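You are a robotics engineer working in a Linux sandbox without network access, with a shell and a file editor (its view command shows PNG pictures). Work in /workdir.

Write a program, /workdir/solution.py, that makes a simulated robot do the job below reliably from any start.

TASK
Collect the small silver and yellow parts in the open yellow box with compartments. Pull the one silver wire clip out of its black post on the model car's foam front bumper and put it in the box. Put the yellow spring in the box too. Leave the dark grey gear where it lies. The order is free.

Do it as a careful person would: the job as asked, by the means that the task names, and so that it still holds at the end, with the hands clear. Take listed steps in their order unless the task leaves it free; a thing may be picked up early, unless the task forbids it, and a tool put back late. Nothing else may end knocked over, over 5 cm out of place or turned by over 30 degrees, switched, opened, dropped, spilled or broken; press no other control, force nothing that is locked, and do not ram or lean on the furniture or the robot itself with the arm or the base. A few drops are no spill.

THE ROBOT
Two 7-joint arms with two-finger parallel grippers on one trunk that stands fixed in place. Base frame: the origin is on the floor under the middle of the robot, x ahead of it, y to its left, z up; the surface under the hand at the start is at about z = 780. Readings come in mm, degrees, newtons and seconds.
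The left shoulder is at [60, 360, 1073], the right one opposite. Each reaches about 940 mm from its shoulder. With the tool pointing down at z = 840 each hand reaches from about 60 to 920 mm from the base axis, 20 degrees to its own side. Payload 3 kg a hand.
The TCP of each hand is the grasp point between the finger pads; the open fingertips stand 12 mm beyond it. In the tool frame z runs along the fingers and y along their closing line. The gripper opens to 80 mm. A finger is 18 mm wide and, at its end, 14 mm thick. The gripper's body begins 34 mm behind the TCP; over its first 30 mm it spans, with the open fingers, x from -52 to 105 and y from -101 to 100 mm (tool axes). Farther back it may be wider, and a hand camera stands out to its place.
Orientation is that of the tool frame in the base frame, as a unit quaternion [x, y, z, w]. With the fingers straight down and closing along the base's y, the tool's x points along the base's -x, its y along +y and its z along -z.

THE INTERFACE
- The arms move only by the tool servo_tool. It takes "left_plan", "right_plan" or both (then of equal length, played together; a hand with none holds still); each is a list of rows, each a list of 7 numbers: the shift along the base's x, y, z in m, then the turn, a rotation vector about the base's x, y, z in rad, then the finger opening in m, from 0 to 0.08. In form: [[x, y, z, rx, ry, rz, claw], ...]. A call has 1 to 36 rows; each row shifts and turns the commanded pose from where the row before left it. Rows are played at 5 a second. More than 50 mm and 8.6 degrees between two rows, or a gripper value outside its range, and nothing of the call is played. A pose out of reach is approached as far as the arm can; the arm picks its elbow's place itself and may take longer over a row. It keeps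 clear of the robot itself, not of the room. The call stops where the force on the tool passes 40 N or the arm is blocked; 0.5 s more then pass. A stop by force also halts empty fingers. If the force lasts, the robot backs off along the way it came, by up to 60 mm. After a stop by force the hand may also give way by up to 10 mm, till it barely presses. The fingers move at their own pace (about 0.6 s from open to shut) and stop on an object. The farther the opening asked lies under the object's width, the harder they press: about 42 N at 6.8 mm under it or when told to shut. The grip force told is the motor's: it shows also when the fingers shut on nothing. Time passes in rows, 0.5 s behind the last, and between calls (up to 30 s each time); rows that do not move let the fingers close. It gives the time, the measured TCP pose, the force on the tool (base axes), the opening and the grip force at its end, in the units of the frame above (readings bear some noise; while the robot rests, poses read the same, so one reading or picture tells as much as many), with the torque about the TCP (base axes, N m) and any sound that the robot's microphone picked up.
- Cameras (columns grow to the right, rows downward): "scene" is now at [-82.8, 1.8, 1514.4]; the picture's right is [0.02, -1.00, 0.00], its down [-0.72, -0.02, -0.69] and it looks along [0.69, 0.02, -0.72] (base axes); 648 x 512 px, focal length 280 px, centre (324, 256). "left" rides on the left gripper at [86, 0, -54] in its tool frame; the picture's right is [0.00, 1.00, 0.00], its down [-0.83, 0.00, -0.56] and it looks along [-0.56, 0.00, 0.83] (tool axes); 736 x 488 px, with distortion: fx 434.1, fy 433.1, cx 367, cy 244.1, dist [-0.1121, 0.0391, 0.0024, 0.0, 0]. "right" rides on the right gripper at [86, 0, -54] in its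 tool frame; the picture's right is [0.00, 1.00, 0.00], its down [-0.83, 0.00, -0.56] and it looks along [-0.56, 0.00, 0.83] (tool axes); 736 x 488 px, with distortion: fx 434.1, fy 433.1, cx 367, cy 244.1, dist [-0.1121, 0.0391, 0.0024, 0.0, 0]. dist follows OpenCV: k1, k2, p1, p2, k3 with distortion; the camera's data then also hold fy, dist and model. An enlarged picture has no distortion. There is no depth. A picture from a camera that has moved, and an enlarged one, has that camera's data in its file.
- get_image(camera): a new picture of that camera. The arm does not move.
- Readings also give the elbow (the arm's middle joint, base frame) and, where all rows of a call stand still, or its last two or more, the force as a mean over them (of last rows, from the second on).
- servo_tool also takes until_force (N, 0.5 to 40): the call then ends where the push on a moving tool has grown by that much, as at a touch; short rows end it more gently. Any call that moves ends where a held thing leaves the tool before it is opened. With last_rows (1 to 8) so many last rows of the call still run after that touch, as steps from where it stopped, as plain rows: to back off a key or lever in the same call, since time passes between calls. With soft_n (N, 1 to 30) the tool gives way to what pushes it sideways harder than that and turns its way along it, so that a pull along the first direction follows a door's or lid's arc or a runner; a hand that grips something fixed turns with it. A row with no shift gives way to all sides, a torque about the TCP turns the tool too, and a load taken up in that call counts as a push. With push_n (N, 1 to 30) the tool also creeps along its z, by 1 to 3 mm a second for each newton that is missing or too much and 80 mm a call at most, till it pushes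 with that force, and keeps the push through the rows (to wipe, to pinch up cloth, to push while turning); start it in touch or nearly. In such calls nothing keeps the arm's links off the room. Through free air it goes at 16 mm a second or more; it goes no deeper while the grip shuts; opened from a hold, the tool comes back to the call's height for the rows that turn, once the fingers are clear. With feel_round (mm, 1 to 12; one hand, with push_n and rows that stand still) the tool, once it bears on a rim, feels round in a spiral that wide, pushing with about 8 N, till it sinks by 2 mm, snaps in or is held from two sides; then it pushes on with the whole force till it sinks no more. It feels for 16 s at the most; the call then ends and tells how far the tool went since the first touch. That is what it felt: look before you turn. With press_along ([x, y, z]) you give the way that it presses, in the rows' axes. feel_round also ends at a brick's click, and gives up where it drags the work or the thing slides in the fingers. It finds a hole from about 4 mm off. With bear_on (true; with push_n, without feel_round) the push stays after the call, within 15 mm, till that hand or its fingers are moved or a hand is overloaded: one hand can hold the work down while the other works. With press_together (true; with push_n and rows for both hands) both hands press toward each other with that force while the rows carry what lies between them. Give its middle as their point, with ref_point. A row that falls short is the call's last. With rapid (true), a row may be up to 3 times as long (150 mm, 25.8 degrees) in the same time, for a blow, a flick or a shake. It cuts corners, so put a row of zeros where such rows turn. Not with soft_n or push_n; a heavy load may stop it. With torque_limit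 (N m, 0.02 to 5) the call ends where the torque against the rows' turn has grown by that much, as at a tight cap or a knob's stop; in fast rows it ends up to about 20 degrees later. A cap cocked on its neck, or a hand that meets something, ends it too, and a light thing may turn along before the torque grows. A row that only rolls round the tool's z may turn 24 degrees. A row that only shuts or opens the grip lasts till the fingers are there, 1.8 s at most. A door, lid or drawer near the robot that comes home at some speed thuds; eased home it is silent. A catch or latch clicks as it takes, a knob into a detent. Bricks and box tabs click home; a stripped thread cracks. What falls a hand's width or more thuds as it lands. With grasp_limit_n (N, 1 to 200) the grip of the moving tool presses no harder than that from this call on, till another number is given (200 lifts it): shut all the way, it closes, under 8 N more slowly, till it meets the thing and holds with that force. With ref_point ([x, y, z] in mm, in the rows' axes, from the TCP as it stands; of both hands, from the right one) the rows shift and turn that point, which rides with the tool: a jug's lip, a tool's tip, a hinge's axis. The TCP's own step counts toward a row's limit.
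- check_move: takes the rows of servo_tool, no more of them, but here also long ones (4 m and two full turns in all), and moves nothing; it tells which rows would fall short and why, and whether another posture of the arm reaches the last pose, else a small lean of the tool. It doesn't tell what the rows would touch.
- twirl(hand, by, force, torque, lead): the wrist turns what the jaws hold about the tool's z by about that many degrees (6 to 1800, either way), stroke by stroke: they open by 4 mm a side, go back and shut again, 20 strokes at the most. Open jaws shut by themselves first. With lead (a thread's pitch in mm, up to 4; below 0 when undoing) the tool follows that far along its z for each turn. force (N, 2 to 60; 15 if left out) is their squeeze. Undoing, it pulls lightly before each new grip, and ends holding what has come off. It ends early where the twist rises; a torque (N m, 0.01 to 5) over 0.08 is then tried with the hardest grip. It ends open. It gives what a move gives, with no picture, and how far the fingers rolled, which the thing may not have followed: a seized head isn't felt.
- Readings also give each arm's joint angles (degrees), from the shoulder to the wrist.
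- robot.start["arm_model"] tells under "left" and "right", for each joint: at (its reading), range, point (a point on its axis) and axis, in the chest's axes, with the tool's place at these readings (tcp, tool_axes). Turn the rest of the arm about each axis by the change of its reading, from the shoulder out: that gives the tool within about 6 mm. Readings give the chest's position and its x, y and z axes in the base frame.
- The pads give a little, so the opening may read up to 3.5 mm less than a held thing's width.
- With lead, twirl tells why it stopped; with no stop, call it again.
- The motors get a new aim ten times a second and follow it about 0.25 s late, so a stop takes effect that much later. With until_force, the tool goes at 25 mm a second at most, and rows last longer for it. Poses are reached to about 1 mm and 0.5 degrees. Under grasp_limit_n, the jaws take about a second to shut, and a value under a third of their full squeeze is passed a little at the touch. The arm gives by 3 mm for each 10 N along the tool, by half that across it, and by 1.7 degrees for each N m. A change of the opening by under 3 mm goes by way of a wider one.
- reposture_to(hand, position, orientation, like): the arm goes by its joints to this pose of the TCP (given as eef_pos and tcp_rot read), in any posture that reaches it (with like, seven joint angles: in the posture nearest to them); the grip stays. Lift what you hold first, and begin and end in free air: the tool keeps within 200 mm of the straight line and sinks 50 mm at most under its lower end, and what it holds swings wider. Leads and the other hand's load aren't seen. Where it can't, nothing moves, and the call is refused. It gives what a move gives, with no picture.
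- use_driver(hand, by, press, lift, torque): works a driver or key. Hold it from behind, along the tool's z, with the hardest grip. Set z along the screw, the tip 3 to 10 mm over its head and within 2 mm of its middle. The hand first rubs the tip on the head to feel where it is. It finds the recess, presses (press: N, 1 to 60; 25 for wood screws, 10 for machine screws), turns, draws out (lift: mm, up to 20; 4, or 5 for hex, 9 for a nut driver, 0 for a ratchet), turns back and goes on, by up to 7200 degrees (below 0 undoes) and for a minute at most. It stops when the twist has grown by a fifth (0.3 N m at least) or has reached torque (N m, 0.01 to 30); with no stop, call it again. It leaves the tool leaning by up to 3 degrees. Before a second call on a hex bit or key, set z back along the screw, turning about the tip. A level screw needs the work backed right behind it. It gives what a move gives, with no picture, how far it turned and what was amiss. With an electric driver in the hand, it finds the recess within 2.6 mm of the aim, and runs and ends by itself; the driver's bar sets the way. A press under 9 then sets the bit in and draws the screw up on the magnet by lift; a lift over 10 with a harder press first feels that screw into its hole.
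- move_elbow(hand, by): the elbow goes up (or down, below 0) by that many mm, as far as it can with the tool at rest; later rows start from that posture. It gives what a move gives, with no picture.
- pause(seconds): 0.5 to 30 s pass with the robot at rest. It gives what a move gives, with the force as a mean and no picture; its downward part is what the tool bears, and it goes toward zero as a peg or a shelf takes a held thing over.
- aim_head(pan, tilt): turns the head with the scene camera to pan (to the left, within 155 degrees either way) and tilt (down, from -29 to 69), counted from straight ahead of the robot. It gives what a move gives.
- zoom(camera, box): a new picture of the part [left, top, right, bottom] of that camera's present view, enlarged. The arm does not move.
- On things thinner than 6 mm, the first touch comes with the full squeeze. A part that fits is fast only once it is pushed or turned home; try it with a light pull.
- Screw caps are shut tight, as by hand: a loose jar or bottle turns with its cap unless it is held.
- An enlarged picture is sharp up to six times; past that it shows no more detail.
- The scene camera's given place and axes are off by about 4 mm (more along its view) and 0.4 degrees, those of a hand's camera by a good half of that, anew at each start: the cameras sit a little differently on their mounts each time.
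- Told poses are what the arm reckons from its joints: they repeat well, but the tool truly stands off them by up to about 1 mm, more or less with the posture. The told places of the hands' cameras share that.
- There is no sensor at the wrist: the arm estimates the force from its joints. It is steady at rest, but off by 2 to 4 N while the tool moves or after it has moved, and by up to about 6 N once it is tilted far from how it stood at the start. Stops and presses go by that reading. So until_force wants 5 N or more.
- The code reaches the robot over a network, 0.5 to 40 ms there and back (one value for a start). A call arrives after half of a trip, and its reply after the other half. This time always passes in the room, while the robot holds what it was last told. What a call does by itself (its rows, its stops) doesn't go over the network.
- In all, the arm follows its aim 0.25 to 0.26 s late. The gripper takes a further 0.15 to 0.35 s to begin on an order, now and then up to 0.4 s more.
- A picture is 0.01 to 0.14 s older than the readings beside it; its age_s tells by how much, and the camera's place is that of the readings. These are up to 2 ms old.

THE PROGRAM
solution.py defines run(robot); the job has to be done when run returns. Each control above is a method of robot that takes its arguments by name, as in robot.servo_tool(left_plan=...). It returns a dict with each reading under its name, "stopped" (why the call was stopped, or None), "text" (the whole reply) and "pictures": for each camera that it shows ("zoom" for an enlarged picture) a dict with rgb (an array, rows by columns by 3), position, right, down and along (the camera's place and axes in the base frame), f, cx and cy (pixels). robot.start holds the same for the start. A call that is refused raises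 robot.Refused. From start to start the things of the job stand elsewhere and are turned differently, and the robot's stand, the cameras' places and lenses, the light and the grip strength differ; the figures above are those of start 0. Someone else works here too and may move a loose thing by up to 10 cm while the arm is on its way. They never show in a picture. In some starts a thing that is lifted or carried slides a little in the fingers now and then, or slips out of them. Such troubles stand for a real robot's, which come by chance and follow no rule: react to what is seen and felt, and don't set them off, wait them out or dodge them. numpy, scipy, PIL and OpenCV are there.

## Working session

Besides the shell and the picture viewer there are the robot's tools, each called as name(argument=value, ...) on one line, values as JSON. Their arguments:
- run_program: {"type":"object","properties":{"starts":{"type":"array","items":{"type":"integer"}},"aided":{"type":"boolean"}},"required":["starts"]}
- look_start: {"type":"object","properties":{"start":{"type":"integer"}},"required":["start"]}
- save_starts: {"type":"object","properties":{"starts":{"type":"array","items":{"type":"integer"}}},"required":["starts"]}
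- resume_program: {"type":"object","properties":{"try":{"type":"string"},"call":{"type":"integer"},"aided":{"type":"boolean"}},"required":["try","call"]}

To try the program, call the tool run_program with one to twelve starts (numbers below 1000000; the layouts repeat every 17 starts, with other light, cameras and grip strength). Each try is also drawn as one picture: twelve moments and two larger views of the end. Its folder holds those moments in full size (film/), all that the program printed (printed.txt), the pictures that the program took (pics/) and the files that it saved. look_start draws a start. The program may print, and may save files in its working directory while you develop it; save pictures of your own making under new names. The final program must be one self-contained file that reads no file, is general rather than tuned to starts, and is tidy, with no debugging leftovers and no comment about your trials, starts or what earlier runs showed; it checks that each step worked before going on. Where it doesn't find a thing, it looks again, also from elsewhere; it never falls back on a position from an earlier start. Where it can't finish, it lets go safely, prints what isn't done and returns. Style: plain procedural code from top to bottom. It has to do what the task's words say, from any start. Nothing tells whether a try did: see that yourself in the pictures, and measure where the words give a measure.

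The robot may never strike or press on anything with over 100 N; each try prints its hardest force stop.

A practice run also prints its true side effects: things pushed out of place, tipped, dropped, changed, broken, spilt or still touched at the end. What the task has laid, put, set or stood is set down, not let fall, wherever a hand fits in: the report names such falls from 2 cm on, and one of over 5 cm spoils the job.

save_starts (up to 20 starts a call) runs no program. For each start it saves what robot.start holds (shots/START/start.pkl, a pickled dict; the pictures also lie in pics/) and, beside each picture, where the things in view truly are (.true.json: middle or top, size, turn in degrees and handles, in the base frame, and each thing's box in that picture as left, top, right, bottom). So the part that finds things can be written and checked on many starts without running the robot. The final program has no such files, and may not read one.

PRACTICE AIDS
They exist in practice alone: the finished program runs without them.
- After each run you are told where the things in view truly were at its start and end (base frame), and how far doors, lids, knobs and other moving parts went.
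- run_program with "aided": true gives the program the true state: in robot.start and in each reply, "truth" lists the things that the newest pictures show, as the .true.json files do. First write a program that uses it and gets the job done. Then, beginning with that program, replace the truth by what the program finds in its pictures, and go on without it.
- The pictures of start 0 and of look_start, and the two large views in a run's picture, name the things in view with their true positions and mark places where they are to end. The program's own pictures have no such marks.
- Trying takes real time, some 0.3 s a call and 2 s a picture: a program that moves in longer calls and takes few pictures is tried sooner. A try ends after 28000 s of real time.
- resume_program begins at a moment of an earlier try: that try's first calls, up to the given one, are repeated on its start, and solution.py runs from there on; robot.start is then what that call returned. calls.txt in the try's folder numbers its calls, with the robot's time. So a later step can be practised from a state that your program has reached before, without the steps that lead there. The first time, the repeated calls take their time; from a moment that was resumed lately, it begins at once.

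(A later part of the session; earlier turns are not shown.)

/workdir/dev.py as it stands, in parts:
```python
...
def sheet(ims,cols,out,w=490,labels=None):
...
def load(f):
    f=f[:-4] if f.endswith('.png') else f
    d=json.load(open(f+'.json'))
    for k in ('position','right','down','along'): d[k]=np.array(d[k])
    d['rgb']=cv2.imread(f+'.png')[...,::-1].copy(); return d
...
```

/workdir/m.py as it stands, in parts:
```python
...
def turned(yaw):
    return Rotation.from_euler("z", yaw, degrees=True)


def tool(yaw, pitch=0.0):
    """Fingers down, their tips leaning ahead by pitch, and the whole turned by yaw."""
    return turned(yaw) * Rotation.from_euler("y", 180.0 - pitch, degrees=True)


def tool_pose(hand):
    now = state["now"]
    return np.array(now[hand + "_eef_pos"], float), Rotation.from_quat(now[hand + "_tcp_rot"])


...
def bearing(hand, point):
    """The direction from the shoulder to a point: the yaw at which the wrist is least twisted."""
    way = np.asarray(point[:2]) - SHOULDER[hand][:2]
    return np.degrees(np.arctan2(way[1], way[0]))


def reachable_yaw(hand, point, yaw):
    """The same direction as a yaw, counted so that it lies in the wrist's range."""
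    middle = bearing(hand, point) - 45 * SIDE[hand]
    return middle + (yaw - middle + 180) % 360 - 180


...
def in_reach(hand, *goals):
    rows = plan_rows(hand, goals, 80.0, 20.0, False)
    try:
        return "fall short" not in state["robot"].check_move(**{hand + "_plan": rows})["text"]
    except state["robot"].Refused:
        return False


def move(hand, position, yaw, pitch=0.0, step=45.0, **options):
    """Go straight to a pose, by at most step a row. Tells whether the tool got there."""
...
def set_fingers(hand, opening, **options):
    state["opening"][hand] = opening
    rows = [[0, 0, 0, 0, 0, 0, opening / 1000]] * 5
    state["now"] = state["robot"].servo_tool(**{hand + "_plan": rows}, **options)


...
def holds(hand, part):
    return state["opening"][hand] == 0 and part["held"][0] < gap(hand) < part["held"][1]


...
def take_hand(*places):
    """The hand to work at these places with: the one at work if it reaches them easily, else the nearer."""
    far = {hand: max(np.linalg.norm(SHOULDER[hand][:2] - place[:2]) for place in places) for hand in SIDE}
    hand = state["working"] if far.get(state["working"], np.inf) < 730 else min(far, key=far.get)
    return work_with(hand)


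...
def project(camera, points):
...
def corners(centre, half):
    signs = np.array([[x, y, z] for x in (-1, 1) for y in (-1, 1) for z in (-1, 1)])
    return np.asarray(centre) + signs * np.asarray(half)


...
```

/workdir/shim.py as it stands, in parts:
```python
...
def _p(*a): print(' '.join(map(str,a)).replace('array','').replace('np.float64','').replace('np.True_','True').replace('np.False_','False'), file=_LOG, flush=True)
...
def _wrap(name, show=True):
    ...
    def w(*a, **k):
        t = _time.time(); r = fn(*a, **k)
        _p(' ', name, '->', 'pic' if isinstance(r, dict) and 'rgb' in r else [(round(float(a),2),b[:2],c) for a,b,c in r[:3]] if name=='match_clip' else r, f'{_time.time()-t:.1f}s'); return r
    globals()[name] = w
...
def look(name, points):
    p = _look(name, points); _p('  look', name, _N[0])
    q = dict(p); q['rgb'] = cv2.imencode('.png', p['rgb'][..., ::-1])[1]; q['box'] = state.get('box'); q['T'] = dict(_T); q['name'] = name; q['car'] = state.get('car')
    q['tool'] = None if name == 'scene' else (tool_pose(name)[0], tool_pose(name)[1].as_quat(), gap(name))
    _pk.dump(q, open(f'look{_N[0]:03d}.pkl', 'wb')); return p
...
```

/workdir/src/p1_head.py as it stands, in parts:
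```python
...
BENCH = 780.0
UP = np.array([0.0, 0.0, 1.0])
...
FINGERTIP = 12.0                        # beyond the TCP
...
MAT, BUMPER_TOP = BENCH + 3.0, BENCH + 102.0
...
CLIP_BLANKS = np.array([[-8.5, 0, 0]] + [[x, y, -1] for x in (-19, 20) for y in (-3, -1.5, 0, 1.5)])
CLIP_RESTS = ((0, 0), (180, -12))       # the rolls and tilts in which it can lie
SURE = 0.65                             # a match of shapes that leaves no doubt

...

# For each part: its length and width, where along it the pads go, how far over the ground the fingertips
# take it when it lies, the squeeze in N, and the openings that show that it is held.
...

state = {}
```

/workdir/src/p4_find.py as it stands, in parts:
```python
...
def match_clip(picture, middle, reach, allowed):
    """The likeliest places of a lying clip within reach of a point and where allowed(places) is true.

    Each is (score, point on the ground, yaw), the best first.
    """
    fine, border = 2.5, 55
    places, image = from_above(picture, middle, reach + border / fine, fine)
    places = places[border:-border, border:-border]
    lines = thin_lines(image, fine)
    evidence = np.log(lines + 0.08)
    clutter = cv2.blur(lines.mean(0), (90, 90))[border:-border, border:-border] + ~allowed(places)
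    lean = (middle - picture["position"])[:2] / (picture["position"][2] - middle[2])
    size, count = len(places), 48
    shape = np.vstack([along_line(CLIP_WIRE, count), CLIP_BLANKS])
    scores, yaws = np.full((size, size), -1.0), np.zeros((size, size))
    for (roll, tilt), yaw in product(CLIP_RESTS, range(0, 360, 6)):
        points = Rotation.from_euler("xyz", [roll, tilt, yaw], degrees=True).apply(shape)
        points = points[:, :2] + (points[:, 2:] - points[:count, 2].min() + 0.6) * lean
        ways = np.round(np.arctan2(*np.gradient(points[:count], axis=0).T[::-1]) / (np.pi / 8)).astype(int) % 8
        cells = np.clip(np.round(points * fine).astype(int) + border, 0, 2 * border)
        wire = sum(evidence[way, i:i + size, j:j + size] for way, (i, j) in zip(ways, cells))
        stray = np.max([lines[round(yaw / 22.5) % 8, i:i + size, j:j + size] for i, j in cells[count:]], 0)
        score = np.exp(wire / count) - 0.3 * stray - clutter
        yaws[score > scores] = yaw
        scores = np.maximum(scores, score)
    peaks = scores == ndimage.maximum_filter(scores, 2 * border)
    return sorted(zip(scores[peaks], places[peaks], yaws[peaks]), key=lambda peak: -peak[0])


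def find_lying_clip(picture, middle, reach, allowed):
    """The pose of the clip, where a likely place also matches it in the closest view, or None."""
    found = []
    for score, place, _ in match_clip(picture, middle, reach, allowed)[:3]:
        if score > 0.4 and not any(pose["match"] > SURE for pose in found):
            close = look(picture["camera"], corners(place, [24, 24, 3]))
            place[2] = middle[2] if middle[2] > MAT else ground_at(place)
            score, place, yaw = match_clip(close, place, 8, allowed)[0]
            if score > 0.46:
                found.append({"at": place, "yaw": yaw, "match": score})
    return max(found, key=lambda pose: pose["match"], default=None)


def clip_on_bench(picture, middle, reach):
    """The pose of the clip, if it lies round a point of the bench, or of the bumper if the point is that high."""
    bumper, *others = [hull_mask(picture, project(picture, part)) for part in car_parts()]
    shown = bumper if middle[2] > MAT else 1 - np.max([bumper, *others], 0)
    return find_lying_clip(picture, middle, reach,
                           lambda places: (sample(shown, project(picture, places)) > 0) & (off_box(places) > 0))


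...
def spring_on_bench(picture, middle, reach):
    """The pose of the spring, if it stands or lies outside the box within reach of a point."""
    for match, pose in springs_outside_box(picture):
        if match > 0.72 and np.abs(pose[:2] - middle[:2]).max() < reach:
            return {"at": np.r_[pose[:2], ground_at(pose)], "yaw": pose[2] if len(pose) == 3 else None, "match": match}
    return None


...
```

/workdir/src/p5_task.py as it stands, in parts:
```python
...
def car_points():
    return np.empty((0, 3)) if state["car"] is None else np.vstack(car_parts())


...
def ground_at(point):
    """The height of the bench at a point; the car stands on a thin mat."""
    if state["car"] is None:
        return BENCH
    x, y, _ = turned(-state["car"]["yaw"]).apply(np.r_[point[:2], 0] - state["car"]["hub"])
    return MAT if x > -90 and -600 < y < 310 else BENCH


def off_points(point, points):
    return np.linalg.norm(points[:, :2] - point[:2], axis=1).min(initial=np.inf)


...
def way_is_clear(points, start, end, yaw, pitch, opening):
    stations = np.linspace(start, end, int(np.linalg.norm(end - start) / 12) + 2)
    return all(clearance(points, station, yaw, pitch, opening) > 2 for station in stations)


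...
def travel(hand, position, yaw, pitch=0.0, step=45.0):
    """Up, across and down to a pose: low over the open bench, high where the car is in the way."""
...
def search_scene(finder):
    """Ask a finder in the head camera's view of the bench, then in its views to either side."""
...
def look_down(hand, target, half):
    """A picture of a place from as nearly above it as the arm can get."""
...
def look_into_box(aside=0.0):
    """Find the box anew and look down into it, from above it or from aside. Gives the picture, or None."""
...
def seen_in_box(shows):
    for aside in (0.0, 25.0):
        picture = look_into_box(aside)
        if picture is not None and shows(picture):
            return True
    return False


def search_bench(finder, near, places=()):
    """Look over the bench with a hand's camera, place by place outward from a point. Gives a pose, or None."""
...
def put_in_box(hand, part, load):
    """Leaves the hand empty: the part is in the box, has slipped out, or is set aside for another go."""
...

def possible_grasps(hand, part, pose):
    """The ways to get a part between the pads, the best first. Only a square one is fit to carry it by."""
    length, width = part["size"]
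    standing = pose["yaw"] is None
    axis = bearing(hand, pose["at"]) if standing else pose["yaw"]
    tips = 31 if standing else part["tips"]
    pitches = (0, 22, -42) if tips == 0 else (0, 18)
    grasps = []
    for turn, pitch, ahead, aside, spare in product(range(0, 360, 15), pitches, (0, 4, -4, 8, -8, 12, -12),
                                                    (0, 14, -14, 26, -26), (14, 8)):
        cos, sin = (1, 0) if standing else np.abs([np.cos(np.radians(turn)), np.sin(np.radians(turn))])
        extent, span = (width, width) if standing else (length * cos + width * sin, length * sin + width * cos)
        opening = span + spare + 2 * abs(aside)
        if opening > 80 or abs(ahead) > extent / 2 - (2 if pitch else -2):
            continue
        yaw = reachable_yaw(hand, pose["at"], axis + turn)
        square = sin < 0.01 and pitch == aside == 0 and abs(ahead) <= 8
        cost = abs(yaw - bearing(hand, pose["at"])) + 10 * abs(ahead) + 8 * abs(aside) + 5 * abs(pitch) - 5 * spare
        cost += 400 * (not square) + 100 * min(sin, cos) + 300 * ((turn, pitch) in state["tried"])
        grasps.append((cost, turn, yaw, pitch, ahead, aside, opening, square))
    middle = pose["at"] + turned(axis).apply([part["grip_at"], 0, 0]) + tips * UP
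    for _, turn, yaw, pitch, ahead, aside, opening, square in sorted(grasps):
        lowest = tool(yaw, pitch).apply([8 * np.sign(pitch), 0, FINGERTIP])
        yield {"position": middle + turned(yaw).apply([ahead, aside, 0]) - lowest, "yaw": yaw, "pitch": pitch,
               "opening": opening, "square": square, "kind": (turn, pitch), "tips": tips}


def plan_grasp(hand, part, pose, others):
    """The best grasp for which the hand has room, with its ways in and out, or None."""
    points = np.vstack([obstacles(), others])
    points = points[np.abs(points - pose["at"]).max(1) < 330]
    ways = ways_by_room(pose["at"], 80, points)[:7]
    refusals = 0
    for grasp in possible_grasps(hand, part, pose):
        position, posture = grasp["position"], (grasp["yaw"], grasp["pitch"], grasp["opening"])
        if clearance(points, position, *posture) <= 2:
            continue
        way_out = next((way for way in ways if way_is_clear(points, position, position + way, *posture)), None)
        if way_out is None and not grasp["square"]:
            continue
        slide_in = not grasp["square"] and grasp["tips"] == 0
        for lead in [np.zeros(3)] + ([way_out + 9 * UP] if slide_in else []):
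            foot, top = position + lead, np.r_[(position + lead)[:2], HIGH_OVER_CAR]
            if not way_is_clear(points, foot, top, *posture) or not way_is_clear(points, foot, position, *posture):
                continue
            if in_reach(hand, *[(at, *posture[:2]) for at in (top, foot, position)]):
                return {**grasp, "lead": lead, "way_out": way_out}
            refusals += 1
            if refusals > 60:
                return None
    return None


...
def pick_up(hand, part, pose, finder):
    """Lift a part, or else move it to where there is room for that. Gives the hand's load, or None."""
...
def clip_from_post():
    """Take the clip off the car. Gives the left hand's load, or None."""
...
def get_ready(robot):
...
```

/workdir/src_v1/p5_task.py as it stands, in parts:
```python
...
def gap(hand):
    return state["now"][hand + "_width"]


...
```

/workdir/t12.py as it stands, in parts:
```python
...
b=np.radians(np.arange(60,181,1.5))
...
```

```bash
cd /workdir && python3 - <<'EOF'
p='src/p1_head.py'; s=open(p).read()
s=s.replace('''CLIP_RESTS = ((0, 0), (180, -12))       # the rolls and tilts in which it can lie
''','''# The two ways it can lie: roll, tilt, and where along it the wire then stands high enough for a tilted pad.
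CLIP_RESTS = ((0, 0, -3), (180, -12, 9))
''')
a=s.index('# For each part:'); b=s.index('state = {}')
s=s[:a]+'''# For each part: its length and width, those of the piece that the pads can catch, where along it they go, how far
# over the ground the fingertips take it when it lies, the squeeze in N, and the openings that show that it is held.
CLIP = {"size": (31, 9), "catch": (12, 6), "grip_at": -3, "tips": 0, "squeeze": 10, "held": (0.5, 13)}
SPRING = {"size": (45, 22), "catch": (45, 22), "grip_at": 0, "tips": 6, "squeeze": 15, "held": (15, 27)}

'''+s[b:]
open(p,'w').write(s)

p='src/p4_find.py'; s=open(p).read()
s=s.replace('''    """The likeliest places of a lying clip within reach of a point and where allowed(places) is true.

    Each is (score, point on the ground, yaw), the best first.
    """''','''    """The likeliest poses of a lying clip within reach of a point and where allowed(places) is true."""''')
s=s.replace('''    scores, yaws = np.full((size, size), -1.0), np.zeros((size, size))
    for (roll, tilt), yaw in product(CLIP_RESTS, range(0, 360, 6)):''','''    scores, rests = np.full((size, size), -1.0), np.zeros((size, size, 2))
    for (roll, tilt, high_at), yaw in product(CLIP_RESTS, range(0, 360, 6)):''')
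s=s.replace('''        yaws[score > scores] = yaw
''','''        rests[score > scores] = yaw, high_at
''')
s=s.replace('''    return sorted(zip(scores[peaks], places[peaks], yaws[peaks]), key=lambda peak: -peak[0])
''','''    poses = [{"at": place, "yaw": yaw, "high_at": high_at, "match": score}
             for score, place, (yaw, high_at) in zip(scores[peaks], places[peaks], rests[peaks])]
    return sorted(poses, key=lambda pose: -pose["match"])
''')
a=s.index('def find_lying_clip'); b=s.index('def clip_on_bench')
s=s[:a]+'''def find_lying_clip(picture, middle, reach, allowed):
    """The pose of the clip, where a likely place also matches it in the closest view, or None."""
    found = []
    for likely in match_clip(picture, middle, reach, allowed)[:3]:
        if likely["match"] > 0.4 and not any(pose["match"] > SURE for pose in found):
            place = np.r_[likely["at"][:2], middle[2] if middle[2] > MAT else ground_at(likely["at"])]
            found += match_clip(look(picture["camera"], corners(place, [24, 24, 3])), place, 8, allowed)[:1]
    return max((pose for pose in found if pose["match"] > 0.46), key=lambda pose: pose["match"], default=None)


'''+s[b:]
s=s.replace('''            return {"at": np.r_[pose[:2], ground_at(pose)], "yaw": pose[2] if len(pose) == 3 else None, "match": match}''',
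'''            yaw = pose[2] if len(pose) == 3 else None
            return {"at": np.r_[pose[:2], ground_at(pose)], "yaw": yaw, "high_at": 0, "match": match}''')
open(p,'w').write(s)

p='src/p5_task.py'; s=open(p).read()
a=s.index('def possible_grasps'); b=s.index('def plan_grasp')
s=s[:a]+'''def possible_grasps(hand, part, pose):
    """The ways to get a part between the pads, the best first. Only a square one is fit to carry it by."""
    standing = pose["yaw"] is None
    axis = bearing(hand, pose["at"]) if standing else pose["yaw"]
    tips = 31 if standing else part["tips"]
    pitches = (0, 22, -48) if tips == 0 else (0, 18)
    grasps = []
    for turn, pitch, ahead, aside, spare in product(range(0, 360, 15), pitches, (0, 4, -4, 8, -8, 12, -12),
                                                    (0, 14, -14, 26, -26), (14, 8)):
        cos, sin = (1, 0) if standing else np.abs([np.cos(np.radians(turn)), np.sin(np.radians(turn))])
        extent = part["catch"][1] if standing else np.dot(part["catch"], [cos, sin])
        opening = np.dot(part["size"], [sin, cos]) + spare + 2 * abs(aside)
        if opening > 80 or abs(ahead) > extent / 2 - (2 if pitch else -2):
            continue
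        yaw = reachable_yaw(hand, pose["at"], axis + turn)
        square = sin < 0.01 and pitch == aside == 0 and abs(ahead) <= 8
        cost = abs(yaw - bearing(hand, pose["at"])) + 10 * abs(ahead) + 8 * abs(aside) + 5 * abs(pitch) - 5 * spare
        cost += 400 * (not square) + 200 * sin + 300 * state["tried"].count((turn, pitch))
        grasps.append((cost, turn, yaw, pitch, ahead, aside, opening, square))
    for _, turn, yaw, pitch, ahead, aside, opening, square in sorted(grasps):
        ahead += (pose["high_at"] if pitch else part["grip_at"]) * np.cos(np.radians(turn))
        lowest = tool(yaw, pitch).apply([8 * np.sign(pitch), 0, FINGERTIP])
        yield {"position": pose["at"] + turned(yaw).apply([ahead, aside, tips]) - lowest, "yaw": yaw, "pitch": pitch,
               "opening": opening, "square": square, "kind": (turn, pitch), "tips": tips}


'''+s[b:]
open(p,'w').write(s)

s=open('shim.py').read()
s=s.replace("[(round(float(a),2),b[:2],c) for a,b,c in r[:3]]","[(round(float(q['match']),2),q['at'][:2],q['yaw'],q['high_at']) for q in r[:3]]")
open('shim.py','w').write(s)
EOF
cat > e_rec.py <<'EOF'
def true_of(name):
    return np.array(_T[name][0])
def lay(hand, rng):
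    hub = state["car"]["hub"]; car = car_points()
    for _ in range(2000):
        at = hub + [rng.uniform(-50, 90), rng.uniform(60, 170), rng.uniform(-50, 30)]
        yaw, pitch = rng.uniform(-90, 30), rng.choice([0, 22])
        lead = np.array([-50, 60, 0.])
        if not 4 < off_points(at, car) < 35 or (at[0] > hub[0] and at[1] < hub[1] + 110): continue
        if not way_is_clear(car, at, at + lead, yaw, pitch, 30) or not way_is_clear(car, at + lead, at + lead + 150 * UP, yaw, pitch, 30): continue
        if not in_reach(hand, (at + lead, yaw, pitch), (at, yaw, pitch)): continue
        travel(hand, at + lead, yaw, pitch); move(hand, at, yaw, pitch, 15)
        set_fingers(hand, 20); state["last_seen"] = tool_pose(hand)[0]
        move(hand, at + lead, yaw, pitch, 15)
        return
def run(robot):
    get_ready(robot); state["car"] = search_scene(find_car); look_into_box()
    rng = np.random.default_rng(int(abs(state["box"][0]) * 1000))
    state["tried"] = []; hand = "left"; load = clip_from_post(); hub = state["car"]["hub"]
    bumper = np.r_[(hub + [50, 90, 0])[:2], BUMPER_TOP]
    for k in range(7):
        kind = 'laid'
        state["last_seen"] = tool_pose(hand)[0]
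        if holds(hand, CLIP): lay(hand, rng)
        else: kind = 'slipped'
        look_down(hand, np.r_[state["last_seen"][:2], BENCH], 110)
        _p('CASE', kind, true_of('body clip') - hub * [1, 1, 0], _T['body clip'][1:3], 'offcar', round(off_points(true_of('body clip'), car_points())))
        for n in range(7):
            pose = search_bench(clip_on_bench, state["last_seen"], [bumper])
            if pose is None: _p('RES not found'); return
            err = pose['at'] - true_of('body clip')
            hand = take_hand(pose["at"], state["box"]); _G[0] = None; load = pick_up(hand, CLIP, pose, clip_on_bench)
            _p('RES', err[:2], round(pose['match'], 2), hand, _G[0], load is not None, true_of('body clip') - hub * [1, 1, 0], _T['body clip'][1:3])
            if load is not None: break
            if _G[0] is None and n > 1: return
        else: return
    put_in_box(hand, CLIP, load); _p('RES in box', seen_in_box(clip_in_box), true_of('body clip'))
_G = [None]; _close_on = close_on
def close_on(hand, part, grasp):
    _close_on(hand, part, grasp); _G[0] = (grasp['kind'], round(grasp['opening']), 'lead' * int(grasp['lead'].any()), 'gap', gap(hand), 'dz', round(tool_pose(hand)[0][2] - grasp['position'][2], 1))
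EOF
./mk.sh e_rec.py
```

```text
(no output)
```

run_program(starts=[0,2,3,4,5,6], aided=true)

```text
start 0: the program ran to its end; ended at 266 s after 228 calls; force stops 0; side effects: none; picture: runs/023_start0/film.png
truly, at the start (base frame, mm): front left body pad middle [740.0, 187.0, 922.0], turned to -0.0 degrees (shut -12.0, open 12.0); body clip middle [736.0, 187.0, 912.0], turned -90.0 degrees; parts tray middle [382.0, 7.0, 795.0], turned -89.0 degrees; shock spring middle [470.0, -110.0, 802.0], turned -90.0 degrees; rear left body pad middle [700.0, -284.0, 955.0], turned to -0.0 degrees (shut -12.0, open 12.0); rear left wheel nut middle [650.0, -226.0, 880.0], turned -90.0 degrees; rear left wheel hub middle [662.0, -226.0, 880.0], turned to 0.0 degrees (shut 0.0, open 360.0); rear left wheel middle [672.0, -226.0, 880.0], turned -90.0 degrees; rear left tyre warmer middle [671.0, -226.0, 879.0], turned -90.0 degrees; black battery plug middle [738.0, -54.0, 888.0], turned -90.0 degrees; black battery lead middle [786.0, -31.0, 923.0]; left battery strap middle [753.0, -115.0, 881.0], turned to -0.0 degrees (shut 0.0, open 100.0); motor fan rotor middle [729.0, 0.0, 876.0], turned to 0.0 degrees (shut 0.0, open 360.0); dusting brush middle [680.0, 390.0, 791.0], turned -4.0 degrees; battery pack middle [753.0, -120.0, 867.0], turned -90.0 degrees; front left wheel nut middle [650.0, 104.0, 880.0], turned -90.0 degrees
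truly, at the end (base frame, mm): front left body pad middle [740.0, 186.0, 922.0], turned to 11.5 degrees (shut -12.0, open 12.0); body clip middle [645.0, 149.0, 784.0], turned -174.0 degrees; parts tray middle [382.0, 7.0, 795.0], turned -89.0 degrees; shock spring middle [470.0, -110.0, 802.0], turned -90.0 degrees; front left wheel middle [672.0, 104.0, 880.0], turned -90.0 degrees; front left wheel hub middle [662.0, 104.0, 880.0], turned to -0.0 degrees (shut 0.0, open 360.0); front left tyre warmer middle [672.0, 104.0, 879.0], turned -90.0 degrees; front left wheel nut middle [650.0, 104.0, 880.0], turned -90.0 degrees; middle body pad middle [801.0, 99.0, 943.0], turned to -0.0 degrees (shut -4.0, open 44.0); motor fan rotor middle [729.0, 0.0, 876.0], turned to -0.0 degrees (shut 0.0, open 360.0); model race car middle [797.0, -47.0, 949.0], turned -90.0 degrees; black battery lead middle [786.0, -31.0, 923.0]; leaf crumb middle [621.0, 200.0, 784.0], turned -112.0 degrees; plastic shaving middle [726.0, 221.0, 784.0], turned -140.0 degrees; leaf crumb middle [684.0, 243.0, 784.0], turned -112.0 degrees; red battery lead middle [825.0, -43.0, 911.0]
truly, parts that move: front left body pad turns from -12 (shut) to 12 (open) degrees: -0 at the start, -0 to 11.5 on the way, 11.5 at the end; rear left body pad turns from -12 (shut) to 12 (open) degrees: -0 at the start, -0 to -0 on the way, -0 at the end; rear left wheel hub turns from 0 (shut) to 360 (open) degrees: 0 at the start, 0 to 0 on the way, 0 at the end; left battery strap turns from 0 (shut) to 100 (open) degrees: -0 at the start, -0 to -0 on the way, -0 at the end; motor fan rotor turns from 0 (shut) to 360 (open) degrees: 0 at the start, 0 to 0 on the way, -0 at the end; front left wheel hub turns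 from 0 (shut) to 360 (open) degrees: -0 at the start, -0 to -0 on the way, -0 at the end; front left steering knuckle turns from -18 (shut) to 18 (open) degrees: 0 at the start, 0 to 0 on the way, 0 at the end; middle body pad turns from -4 (shut) to 44 (open) degrees: -0 at the start, -0 to -0 on the way, -0 at the end

start 2: the program ran to its end; ended at 164 s after 146 calls; force stops 0; side effects: none; picture: runs/023_start2/film.png
truly, at the start (base frame, mm): front left body pad middle [790.0, 137.0, 922.0], turned to -0.0 degrees (shut -12.0, open 12.0); body clip middle [786.0, 137.0, 912.0], turned -90.0 degrees; parts tray middle [407.0, 228.0, 795.0], turned -42.0 degrees; shock spring middle [520.0, -160.0, 802.0], turned -90.0 degrees; rear left body pad middle [750.0, -334.0, 955.0], turned to -0.0 degrees (shut -12.0, open 12.0); rear left wheel nut middle [700.0, -276.0, 880.0], turned -90.0 degrees; rear left wheel hub middle [711.0, -276.0, 880.0], turned to 0.0 degrees (shut 0.0, open 360.0); rear left wheel middle [722.0, -276.0, 880.0], turned -90.0 degrees; black battery plug middle [788.0, -104.0, 888.0], turned -90.0 degrees; rear left tyre warmer middle [721.0, -276.0, 879.0], turned -90.0 degrees; black battery lead middle [836.0, -81.0, 923.0]; left battery strap middle [803.0, -165.0, 881.0], turned to -0.0 degrees (shut 0.0, open 100.0); battery pack middle [803.0, -170.0, 867.0], turned -90.0 degrees; motor fan rotor middle [779.0, -50.0, 876.0], turned to 0.0 degrees (shut 0.0, open 360.0); red battery lead middle [875.0, -93.0, 911.0]; front left wheel nut middle [700.0, 54.0, 880.0], turned -90.0 degrees
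truly, at the end (base frame, mm): front left body pad middle [790.0, 137.0, 922.0], turned to -0.0 degrees (shut -12.0, open 12.0); body clip middle [701.0, 106.0, 787.0], turned 2.0 degrees; parts tray middle [407.0, 228.0, 795.0], turned -42.0 degrees; shock spring middle [520.0, -160.0, 802.0], turned -90.0 degrees; front left steering knuckle middle [732.0, 54.0, 882.0], turned to 0.0 degrees (shut -18.0, open 18.0); front left wheel middle [722.0, 54.0, 880.0], turned -90.0 degrees; front left wheel hub middle [712.0, 54.0, 880.0], turned to -0.0 degrees (shut 0.0, open 360.0); front left wheel nut middle [700.0, 54.0, 880.0], turned -90.0 degrees; front left tyre warmer middle [722.0, 54.0, 879.0], turned -90.0 degrees; middle body pad middle [851.0, 49.0, 943.0], turned to -0.0 degrees (shut -4.0, open 44.0); motor fan rotor middle [779.0, -50.0, 876.0], turned to -0.0 degrees (shut 0.0, open 360.0); black battery lead middle [836.0, -81.0, 923.0]; model race car middle [846.0, -97.0, 949.0], turned -90.0 degrees; leaf crumb middle [671.0, 150.0, 784.0], turned -112.0 degrees; plastic shaving middle [776.0, 171.0, 784.0], turned -140.0 degrees; black battery plug middle [788.0, -104.0, 888.0], turned -90.0 degrees
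truly, parts that move: front left body pad turns from -12 (shut) to 12 (open) degrees: -0 at the start, -0 to 0.1 on the way, -0 at the end; rear left body pad turns from -12 (shut) to 12 (open) degrees: -0 at the start, -0 to -0 on the way, -0 at the end; rear left wheel hub turns from 0 (shut) to 360 (open) degrees: 0 at the start, 0 to 0 on the way, 0 at the end; left battery strap turns from 0 (shut) to 100 (open) degrees: -0 at the start, -0 to -0 on the way, -0 at the end; motor fan rotor turns from 0 (shut) to 360 (open) degrees: 0 at the start, 0 to 0 on the way, -0 at the end; front left wheel hub turns from 0 (shut) to 360 (open) degrees: -0 at the start, -0 to -0 on the way, -0 at the end; front left steering knuckle turns from -18 (shut) to 18 (open) degrees: 0 at the start, 0 to 0 on the way, 0 at the end; middle body pad turns from -4 (shut) to 44 (open) degrees: -0 at the start, -0 to -0 on the way, -0 at the end

start 3: the program ran to its end; ended at 271 s after 230 calls; force stops 0; side effects: clip is still touched; picture: runs/023_start3/film.png
truly, at the start (base frame, mm): front left body pad middle [840.0, 137.0, 922.0], turned to -0.0 degrees (shut -12.0, open 12.0); body clip middle [836.0, 137.0, 912.0], turned -90.0 degrees; parts tray middle [416.0, -99.0, 795.0], turned -144.0 degrees; shock spring middle [570.0, -160.0, 802.0], turned -90.0 degrees; rear left body pad middle [800.0, -334.0, 955.0], turned to -0.0 degrees (shut -12.0, open 12.0); rear left wheel nut middle [750.0, -276.0, 880.0], turned -90.0 degrees; rear left wheel hub middle [762.0, -276.0, 880.0], turned to 0.0 degrees (shut 0.0, open 360.0); rear left wheel middle [772.0, -276.0, 880.0], turned -90.0 degrees; rear left tyre warmer middle [772.0,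 -276.0, 879.0], turned -90.0 degrees; pinion gear middle [510.0, -260.0, 787.0], turned -90.0 degrees; front left wheel nut middle [750.0, 54.0, 880.0], turned -90.0 degrees; front left wheel hub middle [762.0, 54.0, 880.0], turned to -0.0 degrees (shut 0.0, open 360.0); front left wheel middle [772.0, 54.0, 880.0], turned -90.0 degrees; front left tyre warmer middle [772.0, 54.0, 879.0], turned -90.0 degrees; dry grass stalk middle [697.0, -347.0, 784.0], turned -112.0 degrees; front left steering knuckle middle [782.0, 54.0, 882.0], turned to 0.0 degrees (shut -18.0, open 18.0)
truly, at the end (base frame, mm): front left body pad middle [840.0, 137.0, 922.0], turned to 3.1 degrees (shut -12.0, open 12.0); body clip middle [434.0, 144.0, 917.0], turned 165.0 degrees; parts tray middle [416.0, -99.0, 795.0], turned -144.0 degrees; shock spring middle [570.0, -160.0, 802.0], turned -90.0 degrees; front left wheel nut middle [750.0, 54.0, 880.0], turned -90.0 degrees; front left wheel hub middle [762.0, 54.0, 880.0], turned to -0.0 degrees (shut 0.0, open 360.0); front left wheel middle [772.0, 54.0, 880.0], turned -90.0 degrees; front left tyre warmer middle [772.0, 54.0, 879.0], turned -90.0 degrees; front left steering knuckle middle [782.0, 54.0, 882.0], turned to 0.0 degrees (shut -18.0, open 18.0); pinion gear middle [510.0, -260.0, 787.0], turned -90.0 degrees; plastic shaving middle [826.0, 171.0, 784.0], turned -140.0 degrees; hex driver middle [747.0, -584.0, 792.0], turned 4.0 degrees; dusting brush middle [780.0, 340.0, 791.0], turned -4.0 degrees; hex driver middle [750.0, -552.0, 792.0], turned 1.0 degrees; hex driver middle [753.0, -520.0, 792.0], turned -2.0 degrees; motor fan rotor middle [829.0, -50.0, 876.0], turned to -0.0 degrees (shut 0.0, open 360.0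)
truly, parts that move: front left body pad turns from -12 (shut) to 12 (open) degrees: -0 at the start, -0 to 3.1 on the way, 3.1 at the end; rear left body pad turns from -12 (shut) to 12 (open) degrees: -0 at the start, -0 to -0 on the way, -0 at the end; rear left wheel hub turns from 0 (shut) to 360 (open) degrees: 0 at the start, 0 to 0 on the way, 0 at the end; front left wheel hub turns from 0 (shut) to 360 (open) degrees: -0 at the start, -0 to -0 on the way, -0 at the end; front left steering knuckle turns from -18 (shut) to 18 (open) degrees: 0 at the start, 0 to 0 on the way, 0 at the end; left battery strap turns from 0 (shut) to 100 (open) degrees: -0 at the start, -0 to -0 on the way, -0 at the end; motor fan rotor turns from 0 (shut) to 360 (open) degrees: 0 at the start, 0 to 0 on the way, -0 at the end; middle body pad turns from -4 (shut) to 44 (open) degrees: -0 at the start, -0 to -0 on the way, -0 at the end

start 4: the program ran to its end; ended at 386 s after 376 calls; force stops 0; side effects: clip is still touched; picture: runs/023_start4/film.png
truly, at the start (base frame, mm): front left body pad middle [790.0, 187.0, 922.0], turned to -0.0 degrees (shut -12.0, open 12.0); body clip middle [786.0, 187.0, 912.0], turned -90.0 degrees; parts tray middle [344.0, -124.0, 795.0], turned -2.0 degrees; shock spring middle [520.0, -110.0, 802.0], turned -90.0 degrees; rear left body pad middle [750.0, -284.0, 955.0], turned to -0.0 degrees (shut -12.0, open 12.0); rear left wheel nut middle [700.0, -226.0, 880.0], turned -90.0 degrees; rear left wheel hub middle [712.0, -226.0, 880.0], turned to 0.0 degrees (shut 0.0, open 360.0); rear left wheel middle [722.0, -226.0, 880.0], turned -90.0 degrees; rear left tyre warmer middle [721.0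, -226.0, 879.0], turned -90.0 degrees; left battery strap middle [803.0, -115.0, 881.0], turned to -0.0 degrees (shut 0.0, open 100.0); battery pack middle [803.0, -120.0, 867.0], turned -90.0 degrees; black battery plug middle [788.0, -54.0, 888.0], turned -90.0 degrees; front left wheel nut middle [700.0, 104.0, 880.0], turned -90.0 degrees; black battery lead middle [836.0, -31.0, 923.0]; front left wheel hub middle [712.0, 104.0, 880.0], turned to -0.0 degrees (shut 0.0, open 360.0); front left wheel middle [722.0, 104.0, 880.0], turned -90.0 degrees
truly, at the end (base frame, mm): front left body pad middle [790.0, 187.0, 922.0], turned to 2.6 degrees (shut -12.0, open 12.0); body clip middle [500.0, 621.0, 983.0], turned -122.0 degrees; parts tray middle [344.0, -124.0, 795.0], turned -2.0 degrees; shock spring middle [520.0, -110.0, 802.0], turned -90.0 degrees; sponge middle [710.0, 510.0, 796.0]; microfibre cloth middle [461.0, 829.0, 783.0], its own corners [[284.0, 987.0, 783.0], [305.0, 664.0, 784.0], [628.0, 678.0, 783.0], [607.0, 1000.0, 785.0]], 100% lying open; dusting brush middle [719.0, 420.0, 791.0], turned 9.0 degrees; battery pack middle [820.0, 589.0, 791.0], turned -90.0 degrees; orange charge plug middle [830.0, 703.0, 785.0], turned 91.0 degrees; hex driver middle [697.0, -534.0, 792.0], turned 4.0 degrees; hex driver middle [700.0, -502.0, 792.0], turned 1.0 degrees; wheel wrench middle [660.0, -610.0, 793.0], turned -6.0 degrees; hex driver middle [703.0, -470.0, 792.0], turned -2.0 degrees; red charge lead middle [867.0, 721.0, 785.0]
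truly, parts that move: front left body pad turns from -12 (shut) to 12 (open) degrees: -0 at the start, -0 to 2.6 on the way, 2.6 at the end; rear left body pad turns from -12 (shut) to 12 (open) degrees: -0 at the start, -0 to -0 on the way, -0 at the end; rear left wheel hub turns from 0 (shut) to 360 (open) degrees: 0 at the start, 0 to 0 on the way, 0 at the end; left battery strap turns from 0 (shut) to 100 (open) degrees: -0 at the start, -0 to -0 on the way, -0 at the end; front left wheel hub turns from 0 (shut) to 360 (open) degrees: -0 at the start, -0 to -0 on the way, -0 at the end; motor fan rotor turns from 0 (shut) to 360 (open) degrees: 0 at the start, 0 to 0 on the way, -0 at the end; front left steering knuckle turns from -18 (shut) to 18 (open) degrees: 0 at the start, 0 to 0 on the way, 0 at the end; middle body pad turns from -4 (shut) to 44 (open) degrees: -0 at the start, -0 to -0 on the way, -0 at the end

start 5: the program ran to its end; ended at 784 s after 657 calls; force stops 1, the hardest at 40 N; side effects: none; picture: runs/023_start5/film.png
truly, at the start (base frame, mm): front left body pad middle [790.0, 137.0, 922.0], turned to -0.0 degrees (shut -12.0, open 12.0); body clip middle [786.0, 137.0, 912.0], turned -90.0 degrees; parts tray middle [342.0, -80.0, 795.0], turned -154.0 degrees; shock spring middle [520.0, -160.0, 802.0], turned -90.0 degrees; rear left wheel nut middle [700.0, -276.0, 880.0], turned -90.0 degrees; rear left wheel hub middle [711.0, -276.0, 880.0], turned to 0.0 degrees (shut 0.0, open 360.0); rear left wheel middle [722.0, -276.0, 880.0], turned -90.0 degrees; rear left tyre warmer middle [721.0, -276.0, 879.0], turned -90.0 degrees; black battery plug middle [788.0, -104.0, 888.0], turned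 -90.0 degrees; left battery strap middle [803.0, -165.0, 881.0], turned to -0.0 degrees (shut 0.0, open 100.0); battery pack middle [803.0, -170.0, 867.0], turned -90.0 degrees; motor fan rotor middle [779.0, -50.0, 876.0], turned to 0.0 degrees (shut 0.0, open 360.0); black battery lead middle [836.0, -81.0, 923.0]; leaf crumb middle [715.0, -246.0, 784.0], turned -112.0 degrees; pinion gear middle [460.0, -260.0, 787.0], turned -90.0 degrees; leaf crumb middle [721.0, -287.0, 784.0], turned -112.0 degrees
truly, at the end (base frame, mm): front left body pad middle [800.0, 126.0, 922.0], turned to 1.6 degrees (shut -12.0, open 12.0); body clip middle [694.0, 415.0, 784.0], turned -27.0 degrees; parts tray middle [342.0, -80.0, 795.0], turned -154.0 degrees; shock spring middle [520.0, -160.0, 802.0], turned -90.0 degrees; sponge middle [707.0, 463.0, 796.0]; dusting brush middle [724.0, 372.0, 791.0], turned 10.0 degrees; battery pack middle [821.0, 539.0, 791.0], turned -90.0 degrees; charger start button middle [936.0, 471.0, 832.0], slid to -0.0 (shut 0.0, open 2.0); orange charge plug middle [830.0, 653.0, 785.0], turned 91.0 degrees; battery charger middle [960.0, 520.0, 804.0], turned -90.0 degrees; red charge lead middle [867.0, 671.0, 785.0]; front left wheel nut middle [709.0, 45.0, 880.0], turned -91.0 degrees; front left wheel hub middle [720.0, 45.0, 880.0], turned to 0.0 degrees (shut 0.0, open 360.0); front left tyre warmer middle [730.0, 45.0, 879.0], turned -91.0 degrees; front left wheel middle [730.0, 45.0, 880.0], turned -91.0 degrees; front left steering knuckle middle [740.0, 44.0, 882.0], turned to -0.0 degrees (shut -18.0, open 18.0)
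truly, parts that move: front left body pad turns from -12 (shut) to 12 (open) degrees: -0 at the start, -0 to 1.6 on the way, 1.6 at the end; rear left wheel hub turns from 0 (shut) to 360 (open) degrees: 0 at the start, 0 to 0 on the way, 0 at the end; left battery strap turns from 0 (shut) to 100 (open) degrees: -0 at the start, -0 to -0 on the way, -0 at the end; motor fan rotor turns from 0 (shut) to 360 (open) degrees: 0 at the start, 0 to 0 on the way, 0 at the end; front left wheel hub turns from 0 (shut) to 360 (open) degrees: -0 at the start, -0 to -0 on the way, 0 at the end; front left steering knuckle turns from -18 (shut) to 18 (open) degrees: 0 at the start, 0 to 0 on the way, -0 at the end; front right body pad turns from -12 (shut) to 12 (open) degrees: -0 at the start, -0 to -0 on the way, -0 at the end; car power button slides from 0 (shut) to 2 (open) mm: -0 at the start, -0 to -0 on the way, -0 at the end

start 6: the program ran to its end; ended at 167 s after 176 calls; force stops 1, the hardest at 40 N; side effects: crumb was pushed out of place; picture: runs/023_start6/film.png
truly, at the start (base frame, mm): front left body pad middle [790.0, 87.0, 922.0], turned to -0.0 degrees (shut -12.0, open 12.0); body clip middle [786.0, 87.0, 912.0], turned -90.0 degrees; parts tray middle [343.0, -147.0, 795.0], turned 38.0 degrees; shock spring middle [520.0, -210.0, 802.0], turned -90.0 degrees; rear left body pad middle [750.0, -384.0, 955.0], turned to -0.0 degrees (shut -12.0, open 12.0); rear left wheel nut middle [700.0, -326.0, 880.0], turned -90.0 degrees; rear left wheel hub middle [712.0, -326.0, 880.0], turned to 0.0 degrees (shut 0.0, open 360.0); rear left wheel middle [722.0, -326.0, 880.0], turned -90.0 degrees; rear left tyre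 warmer middle [722.0, -326.0, 879.0], turned -90.0 degrees; black battery plug middle [789.0, -154.0, 888.0], turned -90.0 degrees; left battery strap middle [804.0, -215.0, 881.0], turned to -0.0 degrees (shut 0.0, open 100.0); battery pack middle [804.0, -220.0, 867.0], turned -90.0 degrees; black battery lead middle [836.0, -131.0, 923.0]; motor fan rotor middle [779.0, -100.0, 876.0], turned to 0.0 degrees (shut 0.0, open 360.0); front left wheel nut middle [700.0, 4.0, 880.0], turned -90.0 degrees; front left wheel hub middle [712.0, 4.0, 880.0], turned to -0.0 degrees (shut 0.0, open 360.0)
truly, at the end (base frame, mm): front left body pad middle [790.0, 87.0, 922.0], turned to 0.1 degrees (shut -12.0, open 12.0); body clip middle [736.0, 145.0, 787.0], turned 29.0 degrees; parts tray middle [343.0, -147.0, 795.0], turned 38.0 degrees; shock spring middle [520.0, -210.0, 802.0], turned -90.0 degrees; front right body pad middle [910.0, 87.0, 922.0], turned to -0.0 degrees (shut -12.0, open 12.0); front left steering knuckle middle [732.0, 4.0, 882.0], turned to 0.0 degrees (shut -18.0, open 18.0); front left wheel middle [722.0, 4.0, 880.0], turned -90.0 degrees; front left tyre warmer middle [721.0, 4.0, 879.0], turned -90.0 degrees; front left wheel hub middle [712.0, 4.0, 880.0], turned to -0.0 degrees (shut 0.0, open 360.0); front left wheel nut middle [700.0, 4.0, 880.0], turned -90.0 degrees; leaf crumb middle [748.0, 128.0, 784.0], turned -169.0 degrees; plastic shaving middle [776.0, 121.0, 784.0], turned -140.0 degrees; leaf crumb middle [671.0, 100.0, 784.0], turned -112.0 degrees; motor fan rotor middle [779.0, -100.0, 876.0], turned to 0.0 degrees (shut 0.0, open 360.0); dusting brush middle [731.0, 308.0, 791.0], turned -13.0 degrees; front right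 steering knuckle middle [968.0, 4.0, 882.0], turned to -0.0 degrees (shut -18.0, open 18.0)
truly, parts that move: front left body pad turns from -12 (shut) to 12 (open) degrees: -0 at the start, -0 to 0.1 on the way, 0.1 at the end; rear left body pad turns from -12 (shut) to 12 (open) degrees: -0 at the start, -0 to -0 on the way, -0 at the end; rear left wheel hub turns from 0 (shut) to 360 (open) degrees: 0 at the start, 0 to 0 on the way, 0 at the end; left battery strap turns from 0 (shut) to 100 (open) degrees: -0 at the start, -0 to -0 on the way, -0 at the end; motor fan rotor turns from 0 (shut) to 360 (open) degrees: 0 at the start, 0 to 0 on the way, 0 at the end; front left wheel hub turns from 0 (shut) to 360 (open) degrees: -0 at the start, -0 to -0 on the way, -0 at the end; front left steering knuckle turns from -18 (shut) to 18 (open) degrees: 0 at the start, 0 to 0 on the way, 0 at the end; middle body pad turns from -4 (shut) to 44 (open) degrees: -0 at the start, -0 to -0 on the way, -0 at the end
```

```bash
cd /workdir; for d in runs/023*; do echo == $d; grep 'CASE\|RES\|40 N' $d/log.txt | sed "s/'//g; s/  */ /g; s/\.0\b//g" | cut -c1-170; done
```

```text
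== runs/023_start0
CASE slipped [-94. 156.5 787. ] (-67, 112) offcar 117
RES [ 0.5 -0.3] 0.94 left ((180, 0), 23, , gap, 1.1, dz, (3.5)) True [-95. 153.5 870. ] (-159, 100)
CASE laid [-17. 110.5 787. ] (-61, 112) offcar 27
RES [0.1 0.1] 0.97 left ((150, 22), 65, , gap, 0, dz, (2.1)) False [-13. 121.5 787. ] (-108, 112)
RES [-0.7 0.7] 0.98 left ((180, 22), 23, lead, gap, 0.3, dz, (0.8)) False [-69. 178.5 787. ] (-111, 112)
RES [-0.3 0.5] 0.98 left ((180, 0), 23, , gap, 0, dz, (0.6)) False [-86. 177.5 783. ] (112, 79)
RES [-0.1 1.1] 0.92 left ((0, 0), 23, , gap, 1.6, dz, (0.7)) True [-88. 175.5 865. ] (35, 77)
CASE laid [ -5. 44.5 784. ] (-174, 81) offcar 2
RES [0.1 0.5] 0.95 left None False [ -5. 44.5 784. ] (-174, 81)
RES [0.1 0.9] 0.88 left None False [ -5. 44.5 784. ] (-174, 81)
RES [-0.3 0.9] 0.82 left None False [ -5. 44.5 784. ] (-174, 81)
== runs/023_start2
CASE laid [ -2.8 109.8 784. ] (-111, 80) offcar 14
RES [-1.1 -1. ] 0.96 left ((180, -48), 23, , gap, 4.1, dz, (2.7)) False [-63.8 162.8 787. ] (92, 112)
RES [-1. -0.8] 0.98 left ((0, 0), 23, , gap, 1.4, dz, (0.9)) True [-59.8 160.8 866. ] (1, 84)
CASE laid [ 1.2 52.8 787. ] (2, 112) offcar 3
RES [ 0. -1.] 0.95 left None False [ 1.2 52.8 787. ] (2, 112)
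RES [ 0. -1.] 0.91 left None False [ 1.2 52.8 787. ] (2, 112)
RES [ 0.4 -1. ] 0.91 left None False [ 1.2 52.8 787. ] (2, 112)
== runs/023_start3
CASE laid [ 12.5 110.5 784. ] (-125, 81) offcar 5
RES [-1.1 1.5] 0.95 left ((180, -48), 23, lead, gap, 1.6, dz, (1.4)) False [-50.5 162.5 862. ] (-84, 84)
RES [ -89.6 -372.3] 0.58 left None False [-229.5 123.5 917. ] (153, 39)
RES [ 62.2 -23.7] 0.74 left None False [-314.5 90.5 917. ] (165, 38)
== runs/023_start4
CASE slipped [-117.5 228.2 781. ] (-161, 81) offcar 179
RES [1.1 0.2] 0.95 left ((0, 0), 23, , gap, 2.2, dz, (3)) True [-120.5 228.2 864. ] (-57, 80)
CASE laid [ 36.5 145.2 784. ] (167, 81) offcar 24
RES [0.4 0.3] 0.96 left ((180, -48), 23, , gap, 1.2, dz, (3.8)) False [ 10.5 221.2 787. ] (-36, 112)
RES [1. 0.9] 0.96 left ((180, 0), 23, , gap, 2, dz, (0.4)) True [ 10.5 223.2 868. ] (-139, 89)
CASE laid [ 34.5 169.2 996. ] (-123, 88) offcar 47
RES [0. 0.8] 0.96 left ((0, 0), 23, , gap, 8.9, dz, (0.3)) True [163.5 274.2 787. ] (71, 112)
CASE slipped [163.5 274.2 787. ] (71, 112) offcar 135
RES [0. 1.1] 0.97 left ((0, 0), 23, , gap, 2.2, dz, (0.6)) True [165.5 277.2 870. ] (-96, 88)
CASE laid [ 70.5 180.2 999. ] (-85, 88) offcar 48
RES not found
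== runs/023_start5
CASE laid [ 53.8 144.2 784. ] (-127, 81) offcar 16
#67 t95.4 l n5 [751.2, 201.4, 800] F [-1.2, 1, -0.4] w 0.8 12.9 q7 -170.9 stopped in row 1 (left hand): the force on the tool passed its limit at 40 N (the readings are f
RES [ 0.3 -0.9] 0.94 left ((180, -48), 23, lead, gap, 0.8, dz, (3)) False [ 19.8 219.2 784. ] (-108, 81)
RES [1.5 0.6] 0.96 left ((0, 0), 23, , gap, 1.2, dz, (1)) True [ 20.8 216.2 865. ] (-22, 80)
CASE laid [ 35.8 133.2 787. ] (-42, 112) offcar 12
RES [1.3 0.1] 0.96 left ((210, -48), 37, lead, gap, 0, dz, (1)) False [ 7.8 209.2 787. ] (-5, 112)
RES [1.2 0.2] 0.97 left ((0, 0), 23, , gap, 2, dz, (0.7)) True [ 8.8 208.2 866. ] (81, 80)
CASE laid [ 45.8 125.2 787. ] (-131, 112) offcar 1
RES [1.1 0.4] 0.96 left ((0, -48), 23, lead, gap, 0, dz, (2)) False [ 49.8 127.2 787. ] (-131, 112)
RES [1.5 0.4] 0.97 left ((330, -48), 37, lead, gap, 0.4, dz, (0.9)) False [ 19.8 201.2 787. ] (-160, 112)
RES [0.9 0.7] 0.96 left ((180, 0), 23, , gap, 1.2, dz, (0.7)) True [ 20.8 205.2 870. ] (-73, 100)
CASE laid [ 34.8 149.2 787. ] (159, 111) offcar 27
RES [0.9 0. ] 0.96 left ((0, -48), 23, lead, gap, 23.2, dz, (10.8)) False [ 34.8 149.2 787. ] (159, 111)
RES [ 0.9 -0.1] 0.96 left ((225, 22), 42, , gap, 0, dz, (0.6)) False [ 35.8 141.2 787. ] (-163, 112)
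RES [0.3 1.1] 0.97 left ((345, -48), 31, lead, gap, 31, dz, (8.9)) False [ 35.8 141.2 787. ] (-163, 112)
RES [-0.1 1.4] 0.97 left ((330, -48), 37, lead, gap, 0.6, dz, (0.8)) False [ 4.8 213.2 787. ] (164, 112)
RES [1.2 1.1] 0.97 left ((0, 0), 23, , gap, 1, dz, (0.6)) True [ 5.8 221.2 867. ] (-135, 82)
CASE laid [ 38.8 127.2 991. ] (148, 67) offcar 5
RES [106.8 161.2] 0.47 left ((180, 22), 23, , gap, 22.8, dz, (24)) False [ -7.2 361.2 784. ] (-27, 112)
RES [0.4 0. ] 0.9 left ((180, 0), 23, , gap, 23.8, dz, (17.7)) False [ -7.2 361.2 784. ] (-27, 112)
RES [0.4 0. ] 0.94 left None False [ -7.2 361.2 784. ] (-27, 112)
== runs/023_start6
CASE laid [ 39. 137.5 784. ] (-173, 80) offcar 15
#65 t96.2 l n5 [740.3, 148.9, 801.4] F [1.3, 2.6, 6.3] w 0 13.7 q7 59 stopped in row 1 (left hand): the force on the tool passed its limit at 40 N (the readings are from 
RES [0. 0.4] 0.95 left ((180, -48), 23, lead, gap, 0, dz, (4.4)) False [ 33. 140.5 787. ] (35, 112)
RES [0.7 1.2] 0.8 left ((165, -48), 31, lead, gap, 0, dz, (2.2)) False [ 36. 141.5 787. ] (29, 112)
RES [ 0.2 -0.2] 0.92 left None False [ 36. 141.5 787. ] (29, 112)
```

```bash
cd /workdir && python3 - <<'EOF'
import dev,m,numpy as np,cv2,glob,pickle
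ims=[];lab=[]
for r in ('023_start3','023_start4','023_start5'):
    last=None
    for f in sorted(glob.glob(f'runs/{r}/look*.pkl')):
        p=pickle.load(open(f,'rb'))
        if p['tool'] is None or 'body clip' not in p['T']: continue
        c=np.array(p['T']['body clip'][0]); pos,q,g=p['tool']
        loc=m.Rotation.from_quat(q).inv().apply(c-pos)
        if np.linalg.norm(loc)<30 and g>12 and c[2]>930:
            px=m.project(p,c)
            if last is None or np.linalg.norm(loc-last)>2: print(r,f[-7:-4],'local',loc.round(1),'gap',g,px.round())
            if (last is None or np.linalg.norm(loc-last)>2):
                rgb=cv2.imdecode(p['rgb'],1)[...,::-1]
                if 0<px[0]<736 and 0<px[1]<520: ims.append(rgb); lab.append(r+f[-7:-4])
            last=loc
if ims: dev.sheet(ims[:4],2,'v/a.png',640,lab)
print(len(ims))
EOF
ls runs/023_start3/film runs/023_start3/pics | head -30
```

```text
023_start3 078 local [-5.6 10.1 13.5] gap 20.3 [451. 538.]
023_start3 197 local [-5.  14.6 13.9] gap 29.2 [434. 435.]
023_start4 148 local [ 7.3 10.2  7.4] gap 20.4 [473. 588.]
023_start4 275 local [-8.5 11.3  4.6] gap 19.4 [471. 673.]
023_start5 436 local [-9.8 -7.6  8.3] gap 19.8 [358. 569.]
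1
runs/023_start3/film:
00_0s.png
01_13s.png
02_31s.png
03_50s.png
04_67s.png
05_91s.png
06_115s.png
07_136s.png
08_165s.png
09_200s.png
10_238s.png
11_271s.png

runs/023_start3/pics:
000_left.json
000_left.png
000_right.json
000_right.png
000_scene.json
000_scene.png
005_scene.json
005_scene.png
006_zoom.json
006_zoom.png
007_zoom.json
007_zoom.png
012_zoom.json
012_zoom.png
018_zoom.json
```

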